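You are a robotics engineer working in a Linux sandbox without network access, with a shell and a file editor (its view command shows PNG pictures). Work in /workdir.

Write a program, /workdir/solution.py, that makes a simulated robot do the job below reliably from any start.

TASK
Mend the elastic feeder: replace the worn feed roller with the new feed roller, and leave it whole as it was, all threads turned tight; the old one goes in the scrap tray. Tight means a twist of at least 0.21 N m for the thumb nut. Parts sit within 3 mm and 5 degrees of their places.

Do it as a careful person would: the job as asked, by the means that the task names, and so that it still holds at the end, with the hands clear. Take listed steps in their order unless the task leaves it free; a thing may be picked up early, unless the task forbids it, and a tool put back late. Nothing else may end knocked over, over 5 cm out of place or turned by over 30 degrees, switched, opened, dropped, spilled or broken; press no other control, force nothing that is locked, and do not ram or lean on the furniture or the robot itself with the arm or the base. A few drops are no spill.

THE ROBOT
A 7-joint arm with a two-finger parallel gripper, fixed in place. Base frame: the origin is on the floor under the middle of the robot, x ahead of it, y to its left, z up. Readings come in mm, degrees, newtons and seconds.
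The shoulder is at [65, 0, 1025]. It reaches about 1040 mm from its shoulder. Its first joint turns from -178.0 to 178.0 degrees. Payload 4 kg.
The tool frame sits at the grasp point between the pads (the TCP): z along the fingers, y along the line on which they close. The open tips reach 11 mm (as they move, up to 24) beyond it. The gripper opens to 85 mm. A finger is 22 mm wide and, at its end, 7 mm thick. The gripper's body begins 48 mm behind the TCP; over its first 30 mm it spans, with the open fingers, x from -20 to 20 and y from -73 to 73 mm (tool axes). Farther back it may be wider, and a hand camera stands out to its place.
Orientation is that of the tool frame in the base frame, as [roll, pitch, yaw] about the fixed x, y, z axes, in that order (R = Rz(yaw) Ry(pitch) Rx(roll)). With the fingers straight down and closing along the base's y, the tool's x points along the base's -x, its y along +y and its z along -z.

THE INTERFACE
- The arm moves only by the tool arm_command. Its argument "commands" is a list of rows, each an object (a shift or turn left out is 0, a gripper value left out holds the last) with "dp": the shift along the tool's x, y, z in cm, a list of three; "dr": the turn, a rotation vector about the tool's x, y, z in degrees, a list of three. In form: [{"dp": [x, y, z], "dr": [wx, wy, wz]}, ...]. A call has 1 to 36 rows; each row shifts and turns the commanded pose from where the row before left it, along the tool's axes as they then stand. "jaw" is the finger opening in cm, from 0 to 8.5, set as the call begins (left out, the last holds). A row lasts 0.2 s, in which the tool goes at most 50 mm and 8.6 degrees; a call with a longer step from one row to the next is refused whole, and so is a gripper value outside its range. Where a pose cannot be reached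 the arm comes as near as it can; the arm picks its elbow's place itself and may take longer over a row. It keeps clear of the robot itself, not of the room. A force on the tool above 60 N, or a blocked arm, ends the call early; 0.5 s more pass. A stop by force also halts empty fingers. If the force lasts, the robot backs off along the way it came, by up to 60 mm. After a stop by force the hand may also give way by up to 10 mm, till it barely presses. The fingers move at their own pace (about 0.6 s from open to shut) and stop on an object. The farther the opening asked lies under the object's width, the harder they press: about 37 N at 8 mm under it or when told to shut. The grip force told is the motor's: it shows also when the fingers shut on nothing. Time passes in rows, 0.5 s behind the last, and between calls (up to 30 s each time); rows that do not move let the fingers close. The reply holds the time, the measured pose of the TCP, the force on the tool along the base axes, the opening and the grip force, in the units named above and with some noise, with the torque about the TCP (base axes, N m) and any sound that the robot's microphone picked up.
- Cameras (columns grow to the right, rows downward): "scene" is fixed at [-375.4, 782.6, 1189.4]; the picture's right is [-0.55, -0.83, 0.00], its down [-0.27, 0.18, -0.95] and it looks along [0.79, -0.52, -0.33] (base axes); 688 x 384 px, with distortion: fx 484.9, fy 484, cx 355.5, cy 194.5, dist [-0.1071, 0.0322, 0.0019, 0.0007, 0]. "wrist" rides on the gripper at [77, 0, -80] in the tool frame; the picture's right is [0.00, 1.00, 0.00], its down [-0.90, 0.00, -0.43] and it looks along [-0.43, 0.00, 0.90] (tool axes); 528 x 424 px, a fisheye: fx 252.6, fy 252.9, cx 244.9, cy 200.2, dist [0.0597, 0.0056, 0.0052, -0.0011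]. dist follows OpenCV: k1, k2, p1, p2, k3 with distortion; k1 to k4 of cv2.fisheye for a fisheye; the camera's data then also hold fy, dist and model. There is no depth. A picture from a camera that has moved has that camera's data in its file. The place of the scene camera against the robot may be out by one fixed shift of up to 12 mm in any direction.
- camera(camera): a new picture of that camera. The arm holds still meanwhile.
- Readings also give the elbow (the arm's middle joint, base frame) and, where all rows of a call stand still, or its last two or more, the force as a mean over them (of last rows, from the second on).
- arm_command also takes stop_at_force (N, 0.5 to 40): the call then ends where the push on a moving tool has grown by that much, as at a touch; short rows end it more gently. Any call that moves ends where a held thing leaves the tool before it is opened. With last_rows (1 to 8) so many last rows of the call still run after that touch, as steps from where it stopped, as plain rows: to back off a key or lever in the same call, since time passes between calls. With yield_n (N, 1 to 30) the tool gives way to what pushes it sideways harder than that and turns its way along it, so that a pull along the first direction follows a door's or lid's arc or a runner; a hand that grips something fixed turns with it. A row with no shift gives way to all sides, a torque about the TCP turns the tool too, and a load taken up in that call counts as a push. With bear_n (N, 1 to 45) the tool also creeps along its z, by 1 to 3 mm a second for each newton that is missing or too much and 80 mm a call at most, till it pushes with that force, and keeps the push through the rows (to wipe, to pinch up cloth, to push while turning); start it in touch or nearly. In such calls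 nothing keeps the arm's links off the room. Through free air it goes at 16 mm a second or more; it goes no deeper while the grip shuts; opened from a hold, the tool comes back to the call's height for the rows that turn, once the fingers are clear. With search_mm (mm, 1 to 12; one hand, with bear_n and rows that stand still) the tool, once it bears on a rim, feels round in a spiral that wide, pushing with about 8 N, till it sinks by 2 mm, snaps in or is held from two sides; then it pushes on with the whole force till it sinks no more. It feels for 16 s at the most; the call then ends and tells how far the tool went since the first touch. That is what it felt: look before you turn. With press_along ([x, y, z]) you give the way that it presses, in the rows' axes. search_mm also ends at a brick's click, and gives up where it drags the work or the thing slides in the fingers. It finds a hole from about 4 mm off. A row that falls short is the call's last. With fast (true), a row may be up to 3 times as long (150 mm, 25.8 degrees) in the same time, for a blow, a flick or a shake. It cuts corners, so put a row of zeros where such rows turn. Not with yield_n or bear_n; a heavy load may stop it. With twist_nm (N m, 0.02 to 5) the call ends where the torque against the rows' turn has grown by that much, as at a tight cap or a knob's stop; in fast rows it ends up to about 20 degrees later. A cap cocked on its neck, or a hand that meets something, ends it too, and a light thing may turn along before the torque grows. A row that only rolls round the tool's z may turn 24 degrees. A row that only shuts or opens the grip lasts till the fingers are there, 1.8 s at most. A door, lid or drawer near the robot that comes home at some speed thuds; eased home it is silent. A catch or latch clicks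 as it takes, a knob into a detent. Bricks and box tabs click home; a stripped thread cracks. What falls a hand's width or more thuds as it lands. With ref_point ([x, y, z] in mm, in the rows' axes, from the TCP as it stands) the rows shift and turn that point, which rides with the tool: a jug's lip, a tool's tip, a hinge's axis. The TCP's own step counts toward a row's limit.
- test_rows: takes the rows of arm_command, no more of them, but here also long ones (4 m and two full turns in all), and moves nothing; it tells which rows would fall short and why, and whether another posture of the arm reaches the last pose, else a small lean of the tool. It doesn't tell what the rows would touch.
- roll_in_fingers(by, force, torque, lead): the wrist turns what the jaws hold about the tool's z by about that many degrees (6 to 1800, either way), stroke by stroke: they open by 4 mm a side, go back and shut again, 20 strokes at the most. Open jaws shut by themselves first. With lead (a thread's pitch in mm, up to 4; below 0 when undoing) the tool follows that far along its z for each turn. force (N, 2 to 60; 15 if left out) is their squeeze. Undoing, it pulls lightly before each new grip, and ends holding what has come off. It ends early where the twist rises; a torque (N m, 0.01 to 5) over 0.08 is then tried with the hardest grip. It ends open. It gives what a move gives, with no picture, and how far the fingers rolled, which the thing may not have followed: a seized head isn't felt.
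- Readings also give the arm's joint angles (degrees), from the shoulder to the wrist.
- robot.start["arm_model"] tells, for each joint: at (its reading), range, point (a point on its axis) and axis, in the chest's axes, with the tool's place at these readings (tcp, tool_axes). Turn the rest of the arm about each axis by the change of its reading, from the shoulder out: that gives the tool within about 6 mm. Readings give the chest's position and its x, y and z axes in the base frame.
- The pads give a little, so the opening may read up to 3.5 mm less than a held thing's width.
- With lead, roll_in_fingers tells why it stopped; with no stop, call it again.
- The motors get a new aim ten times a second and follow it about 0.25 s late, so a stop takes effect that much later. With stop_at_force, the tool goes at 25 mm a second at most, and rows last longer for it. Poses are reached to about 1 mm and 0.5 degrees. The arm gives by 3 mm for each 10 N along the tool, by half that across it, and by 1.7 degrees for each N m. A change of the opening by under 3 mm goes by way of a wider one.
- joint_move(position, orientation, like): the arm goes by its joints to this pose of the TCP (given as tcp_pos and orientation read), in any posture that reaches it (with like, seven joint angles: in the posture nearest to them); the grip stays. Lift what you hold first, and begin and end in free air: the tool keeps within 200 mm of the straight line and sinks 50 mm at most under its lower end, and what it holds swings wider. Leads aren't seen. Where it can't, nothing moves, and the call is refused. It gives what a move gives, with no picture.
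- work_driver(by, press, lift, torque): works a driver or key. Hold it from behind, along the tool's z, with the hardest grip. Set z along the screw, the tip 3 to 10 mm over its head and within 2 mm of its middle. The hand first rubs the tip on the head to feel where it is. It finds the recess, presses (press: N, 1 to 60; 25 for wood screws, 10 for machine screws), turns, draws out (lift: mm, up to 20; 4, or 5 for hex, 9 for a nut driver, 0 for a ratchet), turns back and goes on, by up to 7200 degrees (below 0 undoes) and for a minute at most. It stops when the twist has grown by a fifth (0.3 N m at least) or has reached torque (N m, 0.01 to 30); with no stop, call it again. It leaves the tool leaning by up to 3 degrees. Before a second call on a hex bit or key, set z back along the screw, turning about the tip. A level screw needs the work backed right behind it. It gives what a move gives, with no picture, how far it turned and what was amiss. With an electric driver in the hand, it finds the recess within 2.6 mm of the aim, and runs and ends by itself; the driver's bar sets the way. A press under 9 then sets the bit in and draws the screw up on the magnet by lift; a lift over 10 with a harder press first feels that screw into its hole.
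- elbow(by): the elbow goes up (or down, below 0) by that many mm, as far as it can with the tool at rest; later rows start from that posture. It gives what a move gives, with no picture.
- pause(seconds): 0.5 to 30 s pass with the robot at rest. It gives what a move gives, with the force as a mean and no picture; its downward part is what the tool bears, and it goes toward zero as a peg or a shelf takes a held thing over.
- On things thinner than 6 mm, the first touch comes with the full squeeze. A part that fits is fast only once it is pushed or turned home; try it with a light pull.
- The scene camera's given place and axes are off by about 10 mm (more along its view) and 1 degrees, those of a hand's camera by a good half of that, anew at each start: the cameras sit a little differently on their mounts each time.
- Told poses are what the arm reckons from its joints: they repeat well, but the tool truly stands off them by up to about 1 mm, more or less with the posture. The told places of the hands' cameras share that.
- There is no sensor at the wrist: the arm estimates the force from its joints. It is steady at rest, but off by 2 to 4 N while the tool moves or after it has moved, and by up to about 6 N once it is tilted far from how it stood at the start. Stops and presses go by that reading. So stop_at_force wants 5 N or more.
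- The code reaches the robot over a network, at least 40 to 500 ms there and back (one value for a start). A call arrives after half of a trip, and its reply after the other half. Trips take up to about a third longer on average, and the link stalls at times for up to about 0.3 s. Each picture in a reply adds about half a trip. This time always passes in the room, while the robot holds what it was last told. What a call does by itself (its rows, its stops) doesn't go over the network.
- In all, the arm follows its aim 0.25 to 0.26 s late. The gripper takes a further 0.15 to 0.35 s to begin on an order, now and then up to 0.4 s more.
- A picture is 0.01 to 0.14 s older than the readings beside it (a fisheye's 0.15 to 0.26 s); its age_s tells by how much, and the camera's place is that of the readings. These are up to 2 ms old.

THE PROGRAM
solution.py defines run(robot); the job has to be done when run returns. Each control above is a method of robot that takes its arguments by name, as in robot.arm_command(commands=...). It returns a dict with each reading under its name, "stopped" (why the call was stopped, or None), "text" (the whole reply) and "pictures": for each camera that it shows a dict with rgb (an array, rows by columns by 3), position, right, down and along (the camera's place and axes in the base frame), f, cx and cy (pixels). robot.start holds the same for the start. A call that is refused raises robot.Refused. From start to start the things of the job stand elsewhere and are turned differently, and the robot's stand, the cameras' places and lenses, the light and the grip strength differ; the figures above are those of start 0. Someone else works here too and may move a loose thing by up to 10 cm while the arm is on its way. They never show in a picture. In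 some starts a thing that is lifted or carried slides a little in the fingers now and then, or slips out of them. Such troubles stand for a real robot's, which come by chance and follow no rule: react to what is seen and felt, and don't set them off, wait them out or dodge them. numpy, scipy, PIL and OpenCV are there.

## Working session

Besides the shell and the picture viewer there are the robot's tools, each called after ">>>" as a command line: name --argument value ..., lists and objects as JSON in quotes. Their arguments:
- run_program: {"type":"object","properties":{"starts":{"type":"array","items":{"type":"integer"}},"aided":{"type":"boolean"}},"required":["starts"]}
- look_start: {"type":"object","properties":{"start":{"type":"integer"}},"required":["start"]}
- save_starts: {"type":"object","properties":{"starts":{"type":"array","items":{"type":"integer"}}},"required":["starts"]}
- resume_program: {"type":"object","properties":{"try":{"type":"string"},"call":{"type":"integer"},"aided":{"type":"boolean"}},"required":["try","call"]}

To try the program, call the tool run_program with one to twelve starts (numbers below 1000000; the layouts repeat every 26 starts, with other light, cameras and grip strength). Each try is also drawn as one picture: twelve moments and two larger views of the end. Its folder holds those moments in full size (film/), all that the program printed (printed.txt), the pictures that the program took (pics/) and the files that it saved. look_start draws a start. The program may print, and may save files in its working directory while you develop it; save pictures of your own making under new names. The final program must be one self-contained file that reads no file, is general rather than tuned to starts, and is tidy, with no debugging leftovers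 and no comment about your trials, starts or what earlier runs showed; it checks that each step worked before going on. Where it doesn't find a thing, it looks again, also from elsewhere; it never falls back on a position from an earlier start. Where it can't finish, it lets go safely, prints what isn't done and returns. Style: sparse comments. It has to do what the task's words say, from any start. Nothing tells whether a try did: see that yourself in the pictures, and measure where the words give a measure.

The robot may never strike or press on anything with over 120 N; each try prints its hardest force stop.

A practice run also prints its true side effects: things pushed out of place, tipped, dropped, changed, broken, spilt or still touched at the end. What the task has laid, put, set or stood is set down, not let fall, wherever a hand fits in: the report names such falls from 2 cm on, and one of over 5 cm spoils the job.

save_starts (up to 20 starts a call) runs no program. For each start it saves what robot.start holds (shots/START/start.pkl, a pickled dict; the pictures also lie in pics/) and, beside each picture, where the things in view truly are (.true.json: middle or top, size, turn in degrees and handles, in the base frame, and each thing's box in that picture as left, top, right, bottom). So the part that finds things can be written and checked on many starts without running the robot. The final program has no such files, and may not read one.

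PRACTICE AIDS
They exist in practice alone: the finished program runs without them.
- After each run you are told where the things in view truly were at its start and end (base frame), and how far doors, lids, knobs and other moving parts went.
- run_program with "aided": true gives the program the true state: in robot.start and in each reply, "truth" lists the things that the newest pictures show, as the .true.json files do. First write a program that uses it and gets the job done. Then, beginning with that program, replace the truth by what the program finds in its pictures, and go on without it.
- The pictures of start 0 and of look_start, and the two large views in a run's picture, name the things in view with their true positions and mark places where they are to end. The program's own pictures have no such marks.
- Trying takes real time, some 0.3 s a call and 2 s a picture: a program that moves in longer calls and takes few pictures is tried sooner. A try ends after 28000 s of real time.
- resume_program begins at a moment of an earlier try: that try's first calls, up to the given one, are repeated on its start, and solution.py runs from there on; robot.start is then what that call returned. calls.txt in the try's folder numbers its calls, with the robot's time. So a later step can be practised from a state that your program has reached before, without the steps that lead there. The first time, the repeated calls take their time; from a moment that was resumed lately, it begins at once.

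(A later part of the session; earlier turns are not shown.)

```bash
cd /workdir; sed -n 1,260p src/g_job.py
```

```text
# ---------------------------------------------------------------- the job

CLEAR = 118.0           # over the bench: the underside of what passes over the feeder
HIGH = 325.0            # over the bench: the tool, where the way is not known to be free
LEAD, STROKE = 1.25, 344.0
NUT_FREE = 8.0          # a nut rests this far above its seat before the thread takes
NUT_TORQUE = 0.35
DRAG = 20.0             # how far the feeder lags behind the aim when it is slid
ASKEW = 12.0            # the tilt reckoned for a part in a makeshift grip
PERCHES = (64, 76, 88)  # over the bench: the middle of a part that is caught between the shafts
TRIES = 16


class Job:
    def __init__(self, robot):
        self.robot, self.arm, self.feeder = robot, Arm(robot), Feeder()
        self.tray = Part('scrap tray', TRAY, rise=None)
        self.bench = self.held = self.grasp = self.across = None
        self.pulled, self.wary, self.mishaps, self.nudges = np.zeros(3), False, [], 0

    # -- moving about

    def work_yaw(self):
        return yaw_of(self.feeder.pose) + self.across

    def carry_level(self):
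        hanging = self.held.kind.depth + 40 * bool(self.held.tilt) if self.held else finger_reach(0)
        return self.bench.level + CLEAR + hanging

    def rise(self, **options):
        way = self.carry_level() - self.arm.aim[2, 3]
        return way < 1 or self.arm.go(within_reach(raised(self.arm.aim, way)), **options)

    def travel(self, point, yaw, above=0.0, **options):
        """To carrying height over the point; high over everything where the way is not known to be free."""
        arm = self.arm
        self.rise()
        target, here = hand(np.r_[point[:2], self.carry_level() + above], yaw), arm.aim
        if gap(here[:3, 3], point) > 15 or abs(wrap(yaw - yaw_of(here))) > 10:
            level = max(here[2, 3], target[2, 3])
            load = [(x + self.grasp[0, 3], *rest) for x, *rest in part_discs(self.held.kind, 115)] if self.held else []
            if not self.bench.passable(arm.way(target, 40), load):
                level = max(level, self.bench.level + HIGH)
            for end in (here, target):
                if level > end[2, 3] + 10:
                    arm.move(hand(np.r_[end[:2, 3], level], yaw_of(end)), rest=0)
            if not self.bench.passable([target], []):
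                options['stop_at_force'] = 15
        arm.move(target, **options)

    def loose(self, *without):
        """The things that are known to lie about."""
        return [part for part in (*self.feeder.parts, self.tray)
                if part.rise is None and part.place is not None and part not in without]

    def obstacles(self, without=None):
        return [extent(BASE, self.feeder.pose), (self.feeder.pose, 95, 26, 101),
                *(extent(part.kind, part.place, 12 * (part in (self.tray, self.feeder.new))) for part in self.loose(without))]

    def tools_at(self, kind):
        """Where the tool was at the mishaps of this kind in the present step."""
        return [tool for error, tool in self.mishaps if isinstance(error, kind)]

    def hand_yaws(self, part):
        """Yaws for the hand at the part, first those with room and near that at which it was put down."""
        place = self.feeder.place_of(part)
        any_way = part.kind not in (TOP_PLATE, BEARING_PLATE) and not 15 < part.tilt < 165
        outward, yaw = azimuth(place[:3, 3]), self.work_yaw()
        if part.rise is None:
            yaw = outward + wrap(yaw - outward, 15) if part.hand_yaw is None else part.hand_yaw
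        if part.kind is GEAR:
            yaw += wrap(yaw_of(place) - yaw, GEAR.pitch)
        if part.rise is not None:
            return [yaw]
        turns = np.arange(-180, 180, 15)
        if not any_way:
            yaw, turns = yaw + wrap(yaw_of(place) - yaw, 180), np.array([0, 180])
        in_tray = part is self.tray or self.is_scrapped(part)
        lift = max(place[2, 3] - self.bench.level, 0)
        room = self.bench.room([(*thing, top - lift) for *thing, top in self.obstacles(part)])
        discs = [disc for disc in hand_discs(part.kind.width) if disc[3] > 40 or not in_tray]
        return sorted((yaw + turn for turn in turns if abs(wrap(yaw + turn - outward)) < WRIST),
                      key=lambda to: self.bench.crowding(room, place[None, :3, 3], to, discs)[0] + 2 * abs(to - yaw))

    # -- looking

    def in_hand(self):
        return [(self.arm.tool @ self.grasp, self.held.kind.solids)] if self.held else []

    def see_grasp(self, view):
        """Measures how the part sits in the fingers, where it may have slid or tipped."""
        kind = self.held.kind
        usual = view.tool @ pose(UP * kind.depth) @ DOWN
        firsts = [usual, *matches(view, [(kind, np.eye(4))], usual, 12, [-5, 0, 5] if kind is GEAR else [0], count=2)]
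        firsts = [usual @ pose(apply(inv(usual), first[:3, 3]), (0, tip, 0))
                  for first in firsts for tip in ([0] if kind.round else [-5, 0, 5])]
        (place, quality), *other = (best_of(refine([view], shape, usual, IN_FINGERS, first) for first in firsts)
                                    for shape in ([kind, kind.inverted()] if kind.hub else [kind]))
        if best_of(other)[1] > max(0.85 * quality, 0.33):
            self.held.tilt = 180.0
            raise Mishap('it is upside down')
        if quality > 0.33:
            top = pose(UP * kind.height)
            offset = inv(usual @ top) @ place @ top
            if tilt_of(offset) < 1.5:
                offset = upright(offset[:3, 3], yaw_of(offset))
            self.grasp = inv(view.tool) @ usual @ top @ offset @ inv(top)

    def look(self):
        view = self.arm.look()
        if self.held and not self.held.tilt:
            self.see_grasp(view)
        return view

    def vantages(self, point, yaw, **options):
        for aside, above in ((0, 0), (0, 80), (-95, 40), (95, 40)):
            over = self.bench.open_near(point + heading(yaw + 90) * aside, yaw)
            self.travel(over, within_wrist(over, yaw), above, **options)
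            yield self.look()

    def track(self, view):
        feeder, bodies = self.feeder, self.in_hand()
        at, quality = feeder.fit(view, feeder.pose, bodies)
        if quality < 0.55 or gap(at[:3, 3], feeder.pose[:3, 3]) > 2.5:
            yaws = yaw_of(feeder.pose) + np.arange(-48, 49, 3)
            at, quality = best_of([(at, quality), feeder.search(view, feeder.pose[:3, 3], 135, yaws, bodies)])
        if quality > 0.44:
            feeder.pose = at
        return quality > 0.44

    def watch_feeder(self, along=0.0, aside=0.0):
        """Brings the hand over a point of the feeder and measures its pose anew."""
        for _ in range(4):
            before = self.feeder.pose
            point = apply(before, np.array([along, aside, 0]))
            if any(self.track(view) for view in self.vantages(point, self.work_yaw())):
                if gap(apply(self.feeder.pose, np.array([along, aside, 0])), point) < 10:
                    return
            elif not any(self.track(view) for sweep in SWEEPS for view in survey(self.arm, azimuth(point), *sweep)):
                break
        raise Failed('the feeder is lost from sight')

    def may_lie(self, part, place):
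        """Whether this pose is over the bench and not that of another part."""
        top = apply(place, UP * part.kind.height)
        others = [apply(self.feeder.place_of(other), UP * other.kind.height) - top for other in self.feeder.parts
                  if other is not part and other.kind.round == part.kind.round and (other.place is not None or other.seated)]
        return (self.bench.inset(top) > -25 and apply(place, part.kind.corners)[:, 2].min() > self.bench.level - 7
                and not any(norm(other[:2]) < 12 and abs(other[2]) < 7 for other in others))

    def bodies(self, part):
        return self.feeder.bodies(self.feeder.pose, part.seat) + self.in_hand()

    def recognise(self, view, part):
        """The part's pose, if the view shows it about where it is expected."""
        expected, bodies = self.feeder.place_of(part), self.bodies(part)
        place, quality = best_of(sightings(view, part.kind, expected, 14, 6, bodies) if part.rise is None
                                 else [refine([view], part.kind, expected, ON_SHAFT, bodies=bodies)])
        return place if quality > 0.42 else None

    def examine(self, part, views, point, least):
        """The pose, tipped any way, in which the views together show the part near the point, or None."""
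        kind, feeder, bodies, found = part.kind, self.feeder, self.bodies(part), []
        planes = [(pose(np.r_[point[:2], self.bench.level + z]), 160, 90) for z in (0, 14, 28)]
        if gap(point, feeder.pose[:3, 3]) < 200:
            planes += [(raised(feeder.pose, z), 100, 90) for z in range(42, 103, 12)]
            planes += [] if kind.round else [(ramp, 40, 9) for ramp in feeder.ramps()]
        for plane, span, swing in planes:
            firsts = [place for view in views if view.faces(plane)
                      for place, quality in sightings(view, kind, plane, span, swing, bodies) if quality > 0.15]
            fits = [refine(views, kind, first, TIPPED, bodies=bodies) for first in firsts]
            found += [fit for fit in fits if self.may_lie(part, fit[0])]
            if best_of(found)[1] > 0.6:
                break
        sure = sorted(ranked(found, 0.6), key=lambda place: gap(place[:3, 3], point))
        return next(chain(sure, ranked(found, least), self.seek_tumbled(part, views, point, 160, least)), None)

    def seek(self, part, views):
        """The places on the bench at which the part shows in these wide views, the likeliest first."""
        kind, bodies = part.kind, self.bodies(part)
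        places = [place for view in views
                  for place, quality in sightings(view, kind, pose(np.r_[view.camera[:2, 3], self.bench.level]), 500, 90, bodies, 5)
                  if quality > 0.3 and self.may_lie(part, place)
                  and all(gap(place[:3, 3], other.place[:3, 3]) > 25 for other in self.loose(part) if other.kind.round)]
        yield from ranked([(place, sum(refine([view], kind, place, FLAT, bodies=bodies)[1] ** 2 for view in views))
                           for place in places], 0.25)

    def seek_tumbled(self, part, views, point, span, least):
        """The poses near the point in which a round part that does not lie flat may be, the likeliest first."""
        kind, feeder, bodies = part.kind, self.feeder, self.bodies(part)
        if not kind.round:
            return
        middles = [middle for shelf in feeder.shelves()
                   for middle in patches(views, kind, np.r_[point[:2], self.bench.level + shelf + kind.width / 2], span, bodies, 8)
                   if self.bench.inset(middle) > -25 and shelf == max(feeder.shelves(middle))]
        for perch in PERCHES:
            middles += patches(views, kind, feeder.pose[:3, 3] + UP * perch, 70, bodies, 1)
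        if kind is NUT:         # the tray's corners look like brass
            middles = [middle for middle in middles if not self.is_over_tray(middle, 15)]
        found = [tumbled(views, kind, middle, bodies) for middle in middles]
        for _ in range(3):      # shadows and neighbours put a patch off the thing's middle
            found += [tumbled(views, kind, apply(place, UP * kind.height / 2), bodies) for place in islice(ranked(found, 0.2), 3)]
        yield from ranked([(place, quality) for place, quality in found if self.may_lie(part, place)
                           and all(gap(place[:3, 3], tool[:3, 3]) > 30 for tool in self.tools_at(Missed))], least)

    def find_near(self, part, least=0.45):
        """Brings the hand over the part and measures where it is, if that is near where it is thought to be."""
        feeder = self.feeder
        options = {} if self.held else {'jaw': (min(part.kind.width, 52) + 14) / 10}
        for _ in range(4):
            point, views = feeder.place_of(part)[:3, 3], []
            for view in self.vantages(point, self.hand_yaws(part)[0], **options):
                views.append(view)
                if gap(point, feeder.pose[:3, 3]) < 120:
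                    self.track(view)
                place = None if part.tilt or (self.wary and part.rise is None) else self.recognise(view, part)
                if place is not None:
                    break
            else:
                place = self.examine(part, views, point, least)
            if place is None:
                return False
            feeder.record(part, place)
            if gap(part.place[:3, 3], point) < (12 if len(views) == 1 else 100 if part.tilt else 45):
                return True
        return False

    def locate(self, part):
        if self.find_near(part):
            return
        last = self.feeder.place_of(part)
        point = last[:3, 3]
        for sweep in SWEEPS:
            views = list(survey(self.arm, azimuth(point), *sweep))
            if any(self.track(view) for view in views) and part.rise is not None and self.find_near(part):
                return
            for guesses in (self.seek(part, views), self.seek_tumbled(part, views, point, 500, 0.35)):
                for guess in islice(guesses, 2):
                    self.feeder.record(part, guess)
                    if self.find_near(part):
                        return
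        self.feeder.record(part, last)
        may_be_half_hidden = self.wary and not self.tools_at(Missed)
        if not (may_be_half_hidden and self.find_near(part, least=0.33)):
            raise Failed(f'the {part.name} is not to be found')
        if part.rise is None:
            part.tilt = part.tilt or ASKEW

    # -- picking up and putting down

    def reach_down(self, tool):
        if not self.arm.go(tool, step=5, stop_at_force=10) and self.arm.tool[2, 3] > tool[2, 3] + 3:
            raise Blocked('something is in the way of the hand')

    def is_blocked(self, tool):
        return any(gap(tool[:3, 3], old[:3, 3]) < 12 and abs(wrap(yaw_of(tool) - yaw_of(old), 180)) < 20
                   and abs(tilt_of(tool) - tilt_of(old)) < 10 for old in self.tools_at(Blocked))
```

>>> run_program --starts '[806,833,860,887,914,941,968,995,1022,1049,1076,1103]'

```text
start 806: the program ran to its end; ended at 1172 s after 439 calls; force stops 0; side effects: none; picture: runs/079_start806/film.png
truly, at the start (base frame, mm): elastic feeder base middle [415.0, 565.0, 754.0], turned -89.0 degrees; feed roller middle [518.0, 360.0, 719.0], turned -8.0 degrees; pinch roller middle [415.0, 545.0, 735.0], turned -89.0 degrees; bearing plate middle [415.0, 565.0, 758.0], turned -89.0 degrees; gear middle [414.0, 586.0, 768.0], turned -89.0 degrees; gear middle [415.0, 545.0, 768.0], turned -81.0 degrees; top plate middle [415.0, 565.0, 781.0], turned -89.0 degrees; hand wheel middle [414.0, 586.0, 794.0], turned -89.0 degrees; thumb nut middle [413.0, 643.0, 792.0], turned -89.0 degrees; thumb nut middle [417.0, 487.0, 792.0], turned -89.0 degrees; worn feed roller middle [414.0, 586.0, 735.0], turned -89.0 degrees
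truly, at the end (base frame, mm): elastic feeder base middle [412.0, 565.0, 754.0], turned -89.0 degrees; feed roller middle [411.0, 586.0, 735.0], turned 23.0 degrees; pinch roller middle [411.0, 545.0, 735.0], turned -90.0 degrees; bearing plate middle [412.0, 565.0, 758.0], turned -89.0 degrees; gear middle [411.0, 586.0, 768.0], turned -90.0 degrees; gear middle [412.0, 545.0, 768.0], turned -67.0 degrees; top plate middle [412.0, 565.0, 781.0], turned -89.0 degrees; hand wheel middle [411.0, 586.0, 794.0], turned -89.0 degrees; thumb nut middle [410.0, 643.0, 792.0], turned 74.0 degrees; thumb nut middle [413.0, 487.0, 792.0], turned -57.0 degrees; worn feed roller middle [412.0, 206.0, 723.0], turned -151.0 degrees; scrap top [408.0, 202.0, 708.0], turned -136.0 degrees; iron plug middle [420.0, 740.0, 725.0], turned 90.0 degrees; poly mailer middle [748.0, 480.0, 734.0], its own corners [[872.0, 274.0, 733.0], [890.0, 673.0, 735.0], [623.0, 687.0, 733.0], [605.0, 287.0, 733.0]], 100% lying open; scrap tray middle [408.0, 202.0, 720.0], turned -136.0 degrees; banded mailer bundle middle [750.0, 480.0, 718.0], turned 86.0 degrees
thumb nut: it slipped from the fingers; trying again
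bearing plate: it slipped from the fingers; trying again
The feeder is mended.

start 833: the program ran to its end; ended at 1191 s after 475 calls; force stops 0; side effects: none; picture: runs/079_start833/film.png
truly, at the start (base frame, mm): elastic feeder base middle [486.0, -494.0, 754.0], turned 167.0 degrees; feed roller middle [78.0, -538.0, 719.0], turned -39.0 degrees; pinch roller middle [466.0, -490.0, 735.0], turned 167.0 degrees; bearing plate middle [486.0, -494.0, 758.0], turned 167.0 degrees; top plate middle [486.0, -494.0, 781.0], turned 167.0 degrees; hand wheel middle [506.0, -499.0, 794.0], turned 167.0 degrees; thumb nut middle [562.0, -512.0, 792.0], turned 167.0 degrees; thumb nut middle [410.0, -476.0, 792.0], turned 167.0 degrees; worn feed roller middle [506.0, -499.0, 735.0], turned 167.0 degrees; scrap top [282.0, -581.0, 708.0], turned 5.0 degrees
truly, at the end (base frame, mm): elastic feeder base middle [483.0, -495.0, 754.0], turned 167.0 degrees; feed roller middle [503.0, -500.0, 735.0], turned -13.0 degrees; pinch roller middle [463.0, -490.0, 735.0], turned 167.0 degrees; bearing plate middle [484.0, -496.0, 758.0], turned 167.0 degrees; top plate middle [484.0, -496.0, 781.0], turned 167.0 degrees; hand wheel middle [503.0, -500.0, 794.0], turned 159.0 degrees; thumb nut middle [559.0, -513.0, 792.0], turned -113.0 degrees; thumb nut middle [408.0, -478.0, 792.0], turned -143.0 degrees; worn feed roller middle [282.0, -581.0, 723.0], turned 108.0 degrees; scrap top [282.0, -581.0, 708.0], turned 5.0 degrees; scrap tray middle [282.0, -581.0, 720.0], turned 5.0 degrees; iron plug middle [790.0, -520.0, 725.0], turned 0.0 degrees; poly mailer middle [530.0, -848.0, 734.0], its own corners [[323.0, -972.0, 733.0], [723.0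, -991.0, 735.0], [737.0, -724.0, 733.0], [337.0, -705.0, 733.0]], 100% lying open; banded mailer bundle middle [530.0, -850.0, 718.0], turned -4.0 degrees
bearing plate: it slipped from the fingers; trying again
bearing plate: it slipped from the fingers; trying again
top plate: it has been moved; trying again
The feeder is mended.

start 860: the program ran to its end; ended at 1063 s after 373 calls; force stops 0; side effects: none; picture: runs/079_start860/film.png
truly, at the start (base frame, mm): elastic feeder base middle [429.0, -402.0, 754.0], turned 151.0 degrees; feed roller middle [97.0, -411.0, 719.0], turned 179.0 degrees; pinch roller middle [412.0, -392.0, 735.0], turned 151.0 degrees; bearing plate middle [429.0, -402.0, 758.0], turned 151.0 degrees; gear middle [447.0, -412.0, 768.0], turned 151.0 degrees; gear middle [412.0, -392.0, 768.0], turned 158.0 degrees; top plate middle [429.0, -402.0, 781.0], turned 151.0 degrees; hand wheel middle [447.0, -412.0, 794.0], turned 151.0 degrees; thumb nut middle [497.0, -440.0, 792.0], turned 151.0 degrees; thumb nut middle [361.0, -364.0, 792.0], turned 151.0 degrees; worn feed roller middle [447.0, -412.0, 735.0], turned 151.0 degrees; scrap top [215.0, -455.0, 708.0], turned 100.0 degrees; scrap tray middle [215.0, -455.0, 720.0], turned 100.0 degrees
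truly, at the end (base frame, mm): elastic feeder base middle [429.0, -402.0, 754.0], turned 151.0 degrees; feed roller middle [447.0, -412.0, 735.0], turned 179.0 degrees; pinch roller middle [411.0, -392.0, 735.0], turned 151.0 degrees; bearing plate middle [429.0, -402.0, 758.0], turned 151.0 degrees; gear middle [447.0, -412.0, 768.0], turned 152.0 degrees; gear middle [411.0, -393.0, 768.0], turned 158.0 degrees; top plate middle [429.0, -402.0, 781.0], turned 152.0 degrees; hand wheel middle [447.0, -412.0, 794.0], turned 146.0 degrees; thumb nut middle [497.0, -440.0, 792.0], turned -162.0 degrees; thumb nut middle [361.0, -365.0, 792.0], turned -176.0 degrees; worn feed roller middle [215.0, -454.0, 723.0], turned 106.0 degrees; scrap top [215.0, -455.0, 708.0], turned 100.0 degrees; iron plug middle [690.0, -420.0, 725.0], turned 0.0 degrees; scrap tray middle [215.0, -455.0, 720.0], turned 100.0 degrees; poly mailer middle [430.0, -748.0, 734.0], its own corners [[223.0, -872.0, 733.0], [623.0, -891.0, 735.0], [637.0, -624.0, 733.0], [237.0, -605.0, 733.0]], 100% lying open; banded mailer bundle middle [430.0, -750.0, 718.0], turned -4.0 degrees
top plate: it slipped from the fingers; trying again
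The feeder is mended.

start 887: the program ran to its end; ended at 1020 s after 357 calls; force stops 0; side effects: none; picture: runs/079_start887/film.png
truly, at the start (base frame, mm): elastic feeder base middle [369.0, 474.0, 754.0], turned 10.0 degrees; feed roller middle [443.0, 323.0, 719.0], turned 25.0 degrees; pinch roller middle [389.0, 477.0, 735.0], turned 10.0 degrees; bearing plate middle [369.0, 474.0, 758.0], turned 10.0 degrees; gear middle [349.0, 470.0, 768.0], turned 10.0 degrees; gear middle [389.0, 477.0, 768.0], turned 18.0 degrees; top plate middle [369.0, 474.0, 781.0], turned 10.0 degrees; hand wheel middle [349.0, 470.0, 794.0], turned 10.0 degrees; thumb nut middle [292.0, 460.0, 792.0], turned 10.0 degrees; thumb nut middle [446.0, 487.0, 792.0], turned 10.0 degrees; worn feed roller middle [349.0, 470.0, 735.0], turned 10.0 degrees; scrap top [595.0, 280.0, 708.0], turned -120.0 degrees; iron plug middle [163.0, 643.0, 725.0], turned 135.0 degrees
truly, at the end (base frame, mm): elastic feeder base middle [369.0, 474.0, 754.0], turned 10.0 degrees; feed roller middle [349.0, 470.0, 735.0], turned -9.0 degrees; pinch roller middle [389.0, 477.0, 735.0], turned 10.0 degrees; bearing plate middle [369.0, 474.0, 758.0], turned 10.0 degrees; gear middle [349.0, 470.0, 768.0], turned 11.0 degrees; gear middle [389.0, 478.0, 768.0], turned 3.0 degrees; top plate middle [369.0, 473.0, 781.0], turned 10.0 degrees; hand wheel middle [349.0, 470.0, 794.0], turned 10.0 degrees; thumb nut middle [292.0, 460.0, 792.0], turned 1.0 degrees; thumb nut middle [446.0, 488.0, 792.0], turned 1.0 degrees; worn feed roller middle [595.0, 280.0, 723.0], turned 25.0 degrees; scrap top [595.0, 280.0, 708.0], turned -120.0 degrees; iron plug middle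 [163.0, 643.0, 725.0], turned 135.0 degrees; poly mailer middle [578.0, 692.0, 734.0], its own corners [[812.0, 633.0, 733.0], [543.0, 929.0, 735.0], [344.0, 750.0, 733.0], [614.0, 454.0, 733.0]], 100% lying open; scrap tray middle [595.0, 280.0, 720.0], turned -120.0 degrees; banded mailer bundle middle [580.0, 693.0, 718.0], turned 131.0 degrees
The feeder is mended.

start 914: the program ran to its end; ended at 969 s after 377 calls; force stops 0; side effects: none; picture: runs/079_start914/film.png
truly, at the start (base frame, mm): elastic feeder base middle [500.0, 381.0, 754.0], turned -26.0 degrees; feed roller middle [670.0, 276.0, 719.0], turned 15.0 degrees; pinch roller middle [518.0, 372.0, 735.0], turned -26.0 degrees; bearing plate middle [500.0, 381.0, 758.0], turned -26.0 degrees; gear middle [481.0, 390.0, 768.0], turned -26.0 degrees; gear middle [518.0, 372.0, 768.0], turned -18.0 degrees; top plate middle [500.0, 381.0, 781.0], turned -26.0 degrees; hand wheel middle [481.0, 390.0, 794.0], turned -26.0 degrees; thumb nut middle [430.0, 415.0, 792.0], turned -26.0 degrees; thumb nut middle [570.0, 347.0, 792.0], turned -26.0 degrees; worn feed roller middle [481.0, 390.0, 735.0], turned -26.0 degrees; scrap top [757.0, 177.0, 708.0], turned -45.0 degrees
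truly, at the end (base frame, mm): elastic feeder base middle [500.0, 381.0, 754.0], turned -26.0 degrees; feed roller middle [481.0, 390.0, 735.0], turned 0.0 degrees; pinch roller middle [518.0, 372.0, 735.0], turned -26.0 degrees; bearing plate middle [500.0, 381.0, 758.0], turned -26.0 degrees; gear middle [482.0, 390.0, 768.0], turned -26.0 degrees; gear middle [519.0, 373.0, 768.0], turned -4.0 degrees; top plate middle [501.0, 381.0, 781.0], turned -26.0 degrees; hand wheel middle [482.0, 390.0, 794.0], turned -27.0 degrees; thumb nut middle [430.0, 415.0, 792.0], turned -35.0 degrees; thumb nut middle [570.0, 347.0, 792.0], turned -49.0 degrees; worn feed roller middle [757.0, 176.0, 723.0], turned 109.0 degrees; scrap top [757.0, 177.0, 708.0], turned -45.0 degrees; poly mailer middle [649.0, 692.0, 734.0], its own corners [[883.0, 633.0, 733.0], [614.0, 929.0, 735.0], [415.0, 750.0, 733.0], [685.0, 454.0, 733.0]], 100% lying open; iron plug middle [233.0, 643.0, 725.0], turned 135.0 degrees; banded mailer bundle middle [651.0, 693.0, 718.0], turned 131.0 degrees; scrap tray middle [757.0, 177.0, 720.0], turned -45.0 degrees
gear: the fingers did not close on it; trying again
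The feeder is mended.

start 941: the program ran to its end; ended at 951 s after 359 calls; force stops 0; side effects: none; picture: runs/079_start941/film.png
truly, at the start (base frame, mm): elastic feeder base middle [522.0, -109.0, 754.0], turned -100.0 degrees; feed roller middle [243.0, -239.0, 719.0], turned 159.0 degrees; pinch roller middle [519.0, -129.0, 735.0], turned -100.0 degrees; bearing plate middle [522.0, -109.0, 758.0], turned -100.0 degrees; gear middle [526.0, -89.0, 768.0], turned -100.0 degrees; gear middle [519.0, -129.0, 768.0], turned -92.0 degrees; top plate middle [522.0, -109.0, 781.0], turned -100.0 degrees; hand wheel middle [526.0, -89.0, 794.0], turned -100.0 degrees; thumb nut middle [536.0, -32.0, 792.0], turned -100.0 degrees; thumb nut middle [509.0, -186.0, 792.0], turned -100.0 degrees; worn feed roller middle [526.0, -89.0, 735.0], turned -100.0 degrees; scrap top [318.0, -332.0, 708.0], turned -135.0 degrees; scrap tray middle [318.0, -332.0, 720.0], turned -135.0 degrees; leaflet middle [70.0, -521.0, 837.0], turned -132.0 degrees
truly, at the end (base frame, mm): elastic feeder base middle [522.0, -109.0, 754.0], turned -100.0 degrees; feed roller middle [526.0, -89.0, 735.0], turned -22.0 degrees; pinch roller middle [519.0, -129.0, 735.0], turned -100.0 degrees; bearing plate middle [523.0, -109.0, 758.0], turned -100.0 degrees; gear middle [526.0, -89.0, 768.0], turned -99.0 degrees; gear middle [519.0, -130.0, 768.0], turned -93.0 degrees; top plate middle [523.0, -109.0, 781.0], turned -100.0 degrees; hand wheel middle [526.0, -89.0, 794.0], turned -100.0 degrees; thumb nut middle [536.0, -32.0, 792.0], turned -139.0 degrees; thumb nut middle [509.0, -186.0, 792.0], turned 175.0 degrees; worn feed roller middle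 [320.0, -334.0, 723.0], turned -54.0 degrees; scrap top [318.0, -332.0, 708.0], turned -135.0 degrees; scrap tray middle [318.0, -332.0, 720.0], turned -135.0 degrees; poly mailer middle [833.0, -225.0, 734.0], its own corners [[775.0, -459.0, 733.0], [1070.0, -190.0, 735.0], [891.0, 9.0, 733.0], [596.0, -260.0, 733.0]], 100% lying open; banded mailer bundle middle [834.0, -226.0, 718.0], turned 41.0 degrees; iron plug middle [785.0, 191.0, 725.0], turned 45.0 degrees
The feeder is mended.

start 968: the program ran to its end; ended at 1069 s after 386 calls; force stops 0; side effects: none; picture: runs/079_start968/film.png
truly, at the start (base frame, mm): elastic feeder base middle [635.0, -39.0, 754.0], turned -145.0 degrees; feed roller middle [532.0, -220.0, 719.0], turned -154.0 degrees; pinch roller middle [618.0, -51.0, 735.0], turned -145.0 degrees; bearing plate middle [635.0, -39.0, 758.0], turned -145.0 degrees; gear middle [652.0, -27.0, 768.0], turned -145.0 degrees; gear middle [618.0, -51.0, 768.0], turned -138.0 degrees; top plate middle [635.0, -39.0, 781.0], turned -145.0 degrees; hand wheel middle [652.0, -27.0, 794.0], turned -145.0 degrees; thumb nut middle [699.0, 6.0, 792.0], turned -145.0 degrees; thumb nut middle [571.0, -83.0, 792.0], turned -145.0 degrees; worn feed roller middle [652.0, -27.0, 735.0], turned -145.0 degrees; scrap top [292.0, -251.0, 708.0], turned -95.0 degrees
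truly, at the end (base frame, mm): elastic feeder base middle [634.0, -38.0, 754.0], turned -146.0 degrees; feed roller middle [651.0, -27.0, 735.0], turned -50.0 degrees; pinch roller middle [617.0, -50.0, 735.0], turned -146.0 degrees; bearing plate middle [634.0, -38.0, 758.0], turned -146.0 degrees; gear middle [651.0, -26.0, 768.0], turned -149.0 degrees; gear middle [617.0, -49.0, 768.0], turned -123.0 degrees; top plate middle [635.0, -38.0, 781.0], turned -146.0 degrees; hand wheel middle [652.0, -27.0, 794.0], turned -146.0 degrees; thumb nut middle [699.0, 6.0, 792.0], turned -85.0 degrees; thumb nut middle [570.0, -82.0, 792.0], turned -113.0 degrees; worn feed roller middle [292.0, -251.0, 723.0], turned 125.0 degrees; scrap top [292.0, -251.0, 708.0], turned -95.0 degrees; iron plug middle [785.0, 191.0, 725.0], turned 45.0 degrees; poly mailer middle [833.0, -225.0, 734.0], its own corners [[775.0, -459.0, 733.0], [1070.0, -190.0, 735.0], [891.0, 9.0, 733.0], [596.0, -260.0, 733.0]], 100% lying open; banded mailer bundle middle [834.0, -226.0, 718.0], turned 41.0 degrees
top plate: it slipped from the fingers; trying again
The feeder is mended.

start 995: the program ran to its end; ended at 1208 s after 375 calls; force stops 0; side effects: none; picture: runs/079_start995/film.png
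truly, at the start (base frame, mm): elastic feeder base middle [412.0, -456.0, 754.0], turned 178.0 degrees; feed roller middle [255.0, -602.0, 719.0], turned -91.0 degrees; pinch roller middle [391.0, -456.0, 735.0], turned 178.0 degrees; bearing plate middle [412.0, -456.0, 758.0], turned 178.0 degrees; gear middle [432.0, -457.0, 768.0], turned 178.0 degrees; gear middle [391.0, -456.0, 768.0], turned -175.0 degrees; top plate middle [412.0, -456.0, 781.0], turned 178.0 degrees; hand wheel middle [432.0, -457.0, 794.0], turned 178.0 degrees; thumb nut middle [490.0, -460.0, 792.0], turned 178.0 degrees; thumb nut middle [334.0, -453.0, 792.0], turned 178.0 degrees; worn feed roller middle [432.0, -457.0, 735.0], turned 178.0 degrees; scrap top [40.0, -560.0, 708.0], turned 180.0 degrees; scrap tray middle [40.0, -560.0, 720.0], turned 180.0 degrees
truly, at the end (base frame, mm): elastic feeder base middle [412.0, -456.0, 754.0], turned 178.0 degrees; feed roller middle [432.0, -457.0, 735.0], turned -1.0 degrees; pinch roller middle [391.0, -456.0, 735.0], turned 178.0 degrees; bearing plate middle [412.0, -457.0, 758.0], turned 178.0 degrees; gear middle [433.0, -457.0, 768.0], turned 178.0 degrees; gear middle [392.0, -456.0, 768.0], turned -160.0 degrees; top plate middle [412.0, -457.0, 781.0], turned 178.0 degrees; hand wheel middle [433.0, -457.0, 794.0], turned 178.0 degrees; thumb nut middle [490.0, -460.0, 792.0], turned -124.0 degrees; thumb nut middle [334.0, -453.0, 792.0], turned -129.0 degrees; worn feed roller middle [40.0, -556.0, 723.0], turned 87.0 degrees; scrap top [40.0, -560.0, 708.0], turned -180.0 degrees; iron plug middle [740.0, -520.0, 725.0], turned 0.0 degrees
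thumb nut: the fingers did not close on it; trying again
The feeder is mended.

start 1022: the program ran to its end; ended at 1022 s after 363 calls; force stops 0; side effects: none; picture: runs/079_start1022/film.png
truly, at the start (base frame, mm): elastic feeder base middle [491.0, -149.0, 754.0], turned -157.0 degrees; feed roller middle [313.0, -113.0, 719.0], turned -152.0 degrees; pinch roller middle [473.0, -157.0, 735.0], turned -157.0 degrees; bearing plate middle [491.0, -149.0, 758.0], turned -157.0 degrees; gear middle [510.0, -141.0, 768.0], turned -157.0 degrees; gear middle [473.0, -157.0, 768.0], turned -149.0 degrees; top plate middle [491.0, -149.0, 781.0], turned -157.0 degrees; hand wheel middle [510.0, -141.0, 794.0], turned -157.0 degrees; thumb nut middle [563.0, -118.0, 792.0], turned -157.0 degrees; thumb nut middle [420.0, -180.0, 792.0], turned -157.0 degrees; worn feed roller middle [510.0, -141.0, 735.0], turned -157.0 degrees; scrap top [318.0, -332.0, 708.0], turned -135.0 degrees
truly, at the end (base frame, mm): elastic feeder base middle [491.0, -149.0, 754.0], turned -157.0 degrees; feed roller middle [510.0, -141.0, 735.0], turned -135.0 degrees; pinch roller middle [472.0, -157.0, 735.0], turned -157.0 degrees; bearing plate middle [491.0, -149.0, 758.0], turned -157.0 degrees; top plate middle [491.0, -149.0, 781.0], turned -157.0 degrees; hand wheel middle [510.0, -141.0, 794.0], turned -157.0 degrees; thumb nut middle [563.0, -119.0, 792.0], turned -94.0 degrees; thumb nut middle [419.0, -179.0, 792.0], turned -125.0 degrees; worn feed roller middle [319.0, -331.0, 723.0], turned 128.0 degrees; scrap top [318.0, -332.0, 708.0], turned -135.0 degrees; scrap tray middle [318.0, -332.0, 720.0], turned -135.0 degrees; poly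 mailer middle [833.0, -225.0, 734.0], its own corners [[775.0, -459.0, 733.0], [1070.0, -190.0, 735.0], [891.0, 9.0, 733.0], [596.0, -260.0, 733.0]], 100% lying open; banded mailer bundle middle [834.0, -226.0, 718.0], turned 41.0 degrees
The feeder is mended.

start 1049: the program ran to its end; ended at 1098 s after 367 calls; force stops 0; side effects: none; picture: runs/079_start1049/film.png
truly, at the start (base frame, mm): elastic feeder base middle [555.0, -111.0, 754.0], turned 180.0 degrees; feed roller middle [341.0, -192.0, 719.0], turned -137.0 degrees; pinch roller middle [534.0, -111.0, 735.0], turned 180.0 degrees; bearing plate middle [555.0, -111.0, 758.0], turned 180.0 degrees; gear middle [575.0, -111.0, 768.0], turned 180.0 degrees; gear middle [534.0, -111.0, 768.0], turned -173.0 degrees; top plate middle [555.0, -111.0, 781.0], turned 180.0 degrees; hand wheel middle [575.0, -111.0, 794.0], turned 180.0 degrees; thumb nut middle [633.0, -112.0, 792.0], turned 180.0 degrees; thumb nut middle [477.0, -111.0, 792.0], turned 180.0 degrees; worn feed roller middle [575.0, -111.0, 735.0], turned 180.0 degrees; scrap top [318.0, -332.0, 708.0], turned -135.0 degrees; scrap tray middle [318.0, -332.0, 720.0], turned -135.0 degrees; leaflet middle [115.0, -578.0, 837.0], turned -132.0 degrees
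truly, at the end (base frame, mm): elastic feeder base middle [554.0, -112.0, 754.0], turned -180.0 degrees; feed roller middle [575.0, -112.0, 735.0], turned -77.0 degrees; pinch roller middle [534.0, -112.0, 735.0], turned -180.0 degrees; bearing plate middle [554.0, -112.0, 758.0], turned -180.0 degrees; gear middle [575.0, -112.0, 768.0], turned -180.0 degrees; gear middle [533.0, -112.0, 768.0], turned -172.0 degrees; top plate middle [555.0, -113.0, 781.0], turned -180.0 degrees; hand wheel middle [574.0, -112.0, 794.0], turned -179.0 degrees; thumb nut middle [632.0, -112.0, 792.0], turned -117.0 degrees; thumb nut middle [476.0, -112.0, 792.0], turned -178.0 degrees; worn feed roller middle [319.0, -334.0, 723.0], turned -165.0 degrees; scrap top [318.0, -332.0, 708.0], turned -135.0 degrees; poly mailer middle [833.0, -225.0, 734.0], its own corners [[775.0, -459.0, 733.0], [1070.0, -190.0, 735.0], [891.0, 9.0, 733.0], [596.0, -260.0, 733.0]], 100% lying open; banded mailer bundle middle [834.0, -226.0, 718.0], turned 41.0 degrees; scrap tray middle [318.0, -332.0, 720.0], turned -135.0 degrees; iron plug middle [785.0, 191.0, 725.0], turned 45.0 degrees
The feeder is mended.

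start 1076: the program ran to its end; ended at 1172 s after 370 calls; force stops 0; side effects: none; picture: runs/079_start1076/film.png
truly, at the start (base frame, mm): elastic feeder base middle [382.0, 513.0, 754.0], turned -109.0 degrees; feed roller middle [506.0, 424.0, 719.0], turned -10.0 degrees; pinch roller middle [375.0, 493.0, 735.0], turned -109.0 degrees; bearing plate middle [382.0, 513.0, 758.0], turned -109.0 degrees; top plate middle [382.0, 513.0, 781.0], turned -109.0 degrees; hand wheel middle [388.0, 532.0, 794.0], turned -109.0 degrees; thumb nut middle [407.0, 586.0, 792.0], turned -109.0 degrees; thumb nut middle [357.0, 439.0, 792.0], turned -109.0 degrees; worn feed roller middle [388.0, 532.0, 735.0], turned -109.0 degrees; scrap top [359.0, 253.0, 708.0], turned 120.0 degrees; scrap tray middle [359.0, 253.0, 720.0], turned 120.0 degrees; leaflet middle [424.0, -58.0, 837.0], turned -94.0 degrees
truly, at the end (base frame, mm): elastic feeder base middle [382.0, 512.0, 754.0], turned -109.0 degrees; feed roller middle [388.0, 532.0, 735.0], turned 5.0 degrees; pinch roller middle [375.0, 493.0, 735.0], turned -109.0 degrees; bearing plate middle [381.0, 512.0, 758.0], turned -109.0 degrees; top plate middle [382.0, 512.0, 781.0], turned -109.0 degrees; hand wheel middle [388.0, 531.0, 794.0], turned -109.0 degrees; thumb nut middle [407.0, 586.0, 792.0], turned -60.0 degrees; thumb nut middle [357.0, 439.0, 792.0], turned -109.0 degrees; worn feed roller middle [359.0, 253.0, 723.0], turned -94.0 degrees; scrap top [359.0, 253.0, 708.0], turned 120.0 degrees; scrap tray middle [359.0, 253.0, 720.0], turned 120.0 degrees; iron plug middle [420.0, 890.0, 725.0], turned 90.0 degrees; poly mailer middle [748.0, 630.0, 734.0], its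 own corners [[872.0, 424.0, 733.0], [890.0, 823.0, 735.0], [623.0, 837.0, 733.0], [605.0, 437.0, 733.0]], 100% lying open; banded mailer bundle middle [750.0, 630.0, 718.0], turned 86.0 degrees
The feeder is mended.

start 1103: the program ran to its end; ended at 1149 s after 451 calls; force stops 0; side effects: none; picture: runs/079_start1103/film.png
truly, at the start (base frame, mm): elastic feeder base middle [667.0, 13.0, 754.0], turned -151.0 degrees; feed roller middle [489.0, -70.0, 719.0], turned -42.0 degrees; pinch roller middle [649.0, 3.0, 735.0], turned -151.0 degrees; bearing plate middle [667.0, 13.0, 758.0], turned -151.0 degrees; gear middle [685.0, 23.0, 768.0], turned -151.0 degrees; gear middle [649.0, 3.0, 768.0], turned -143.0 degrees; top plate middle [667.0, 13.0, 781.0], turned -151.0 degrees; hand wheel middle [685.0, 23.0, 794.0], turned -151.0 degrees; thumb nut middle [735.0, 51.0, 792.0], turned -151.0 degrees; thumb nut middle [599.0, -25.0, 792.0], turned -151.0 degrees; worn feed roller middle [685.0, 23.0, 735.0], turned -151.0 degrees; scrap top [539.0, -192.0, 708.0], turned 152.0 degrees; scrap tray middle [539.0, -192.0, 720.0], turned 152.0 degrees
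truly, at the end (base frame, mm): elastic feeder base middle [667.0, 12.0, 754.0], turned -151.0 degrees; feed roller middle [685.0, 22.0, 735.0], turned 18.0 degrees; pinch roller middle [649.0, 2.0, 735.0], turned -151.0 degrees; bearing plate middle [667.0, 12.0, 758.0], turned -151.0 degrees; gear middle [685.0, 23.0, 768.0], turned -150.0 degrees; gear middle [649.0, 2.0, 768.0], turned -144.0 degrees; top plate middle [667.0, 12.0, 781.0], turned -151.0 degrees; hand wheel middle [685.0, 22.0, 794.0], turned -151.0 degrees; thumb nut middle [735.0, 51.0, 792.0], turned -95.0 degrees; thumb nut middle [599.0, -26.0, 792.0], turned -101.0 degrees; worn feed roller middle [540.0, -193.0, 723.0], turned 164.0 degrees; scrap top [540.0, -192.0, 708.0], turned 152.0 degrees; iron plug middle [856.0, 191.0, 725.0], turned 45.0 degrees; scrap tray middle [540.0, -192.0, 720.0], turned 152.0 degrees; poly mailer middle [904.0, -225.0, 734.0], its own corners [[845.0, -459.0, 733.0], [1141.0, -190.0, 735.0], [962.0, 9.0, 733.0], [666.0, -260.0, 733.0]], 100% lying open; banded mailer bundle middle [905.0, -226.0, 718.0], turned 41.0 degrees
worn feed roller: it slipped from the fingers; trying again
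top plate: it slipped from the fingers; trying again
top plate: it slipped from the fingers; trying again
The feeder is mended.
```

View /workdir/runs/079_start1103/film.png

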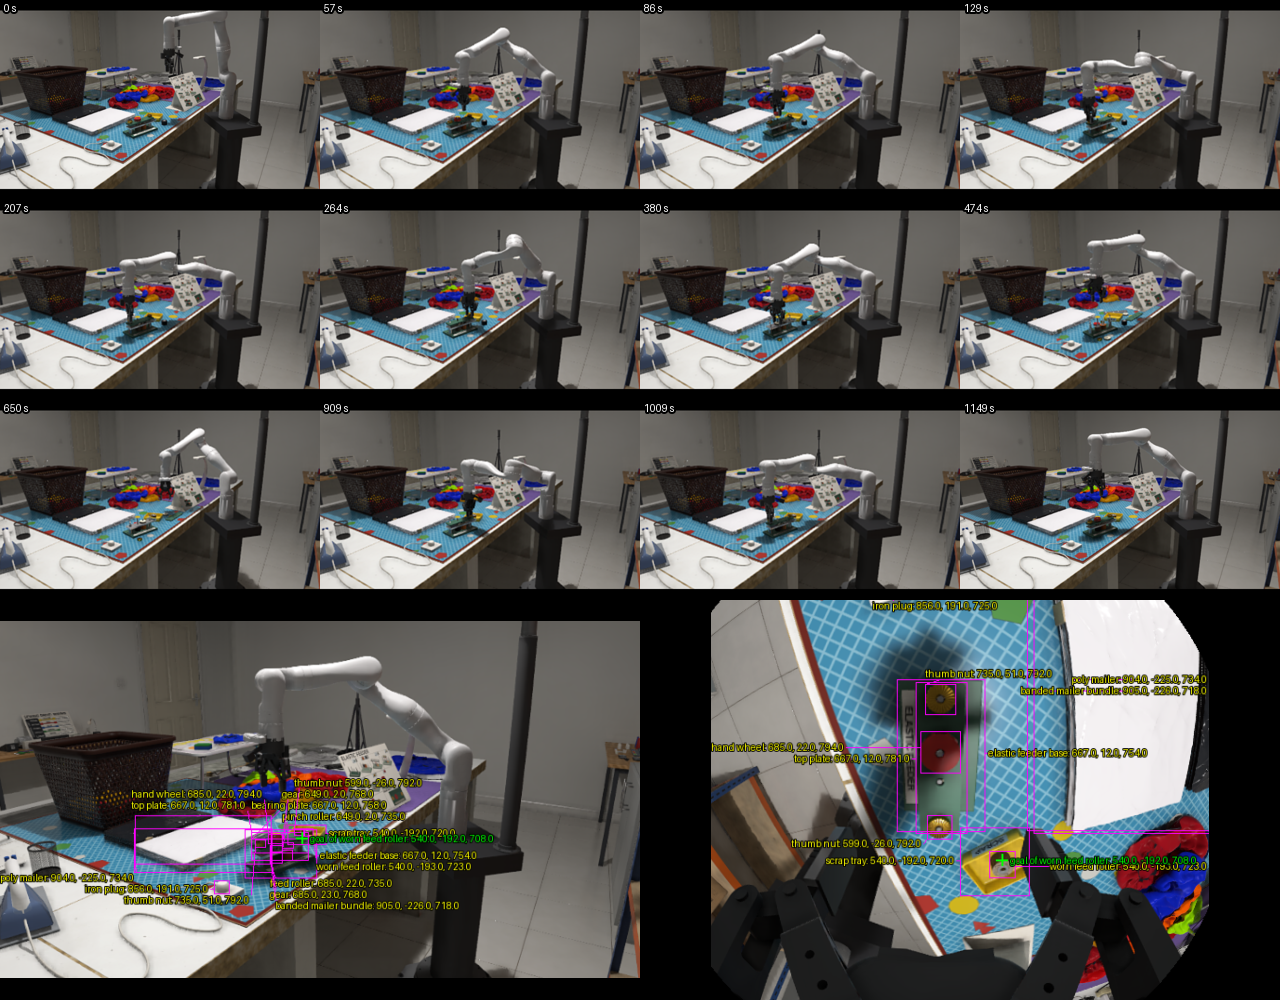

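```bash
cd /workdir; cp solution.py dev/solution_079.py; cp -r src dev/src_079; ls runs/079_start1103; grep -n "open(\|pickle\|truth\|imwrite\|\.save\|DEBUG\|import " solution.py; grep -n "print(" solution.py; grep -n "#" solution.py | head -80
```

```text
calls.txt
film
film.png
pics
printed.txt
solution.py
2:from functools import partial
3:from itertools import chain, combinations, islice
5:import cv2
6:import numpy as np
7:from scipy import ndimage
8:from scipy.optimize import least_squares
9:from scipy.spatial.transform import Rotation
1710:                print(f'{name}: {mishap}; trying again')
1798:        print(f'Stopped: {error}. Not done:', '; '.join(name for name, _ in steps))
1802:        print(f'The hand could not be drawn back: {error}')
1804:        print('The feeder is mended.')
17:REACH = 705.0           # from the shoulder's axis, with the fingers straight down
18:WRIST = 145.0           # how far the hand may turn from straight outward, wherever the elbow is
38:# ---------------------------------------------------------------- poses (4 x 4)
91:# ---------------------------------------------------------------- shapes
92:# An edge is an array of (point, tangent); a solid is (centre, half sizes, is it round).
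200:# ---------------------------------------------------------------- vision
202:# How far a pose may be off along x, y and z, and about them.
525:# ---------------------------------------------------------------- the feeder
629:# ---------------------------------------------------------------- room on the bench
630:# Room is reckoned in discs about the tool: (x, y, radius, height over the bench).
632:LEANS = (35, -55)       # the hand's lean before and after a quarter turn of a part; its camera goes down first
636:SLANT = 22.0            # the hand's lean away from something tall
703:        flat = ~broad(~self.free[0] & ~aisle, 38 / self.STEP)    # small patches are prints on the mat
783:# ---------------------------------------------------------------- the arm
944:# ---------------------------------------------------------------- getting to know the bench
946:USUAL_BENCH = 700.0     # only where the search for the bench's height begins
947:SWEEPS = (((-28, 0, 28), 14), ((-40, -13, 13, 40), 0), ((-75, -50, 50, 75), 7))     # directions and the hand's lean
948:BESIDE_WHEEL = 32.0     # along the top plate, where the fingers have room
1070:# ---------------------------------------------------------------- the job
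1072:CLEAR = 118.0           # over the bench: the underside of what passes over the feeder
1073:HIGH = 325.0            # over the bench: the tool, where the way is not known to be free
1075:NUT_FREE = 8.0          # a nut rests this far above its seat before the thread takes
1077:DRAG = 20.0             # how far the feeder lags behind the aim when it is slid
1078:ASKEW = 12.0            # the tilt reckoned for a part in a makeshift grip
1079:PERCHES = (64, 76, 88)  # over the bench: the middle of a part that is caught between the shafts
1090:    # -- moving about
1154:    # -- looking
1267:        if kind is NUT:         # the tray's corners look like brass
1270:        for _ in range(3):      # shadows and neighbours put a patch off the thing's middle
1318:    # -- picking up and putting down
1542:            self.bench.mark(extent(part.kind, part.laid, 10), False)    # it did not come to lie flat there
1610:    # -- the nuts
1654:    # -- the feeder as a whole
1683:    # -- the steps
```

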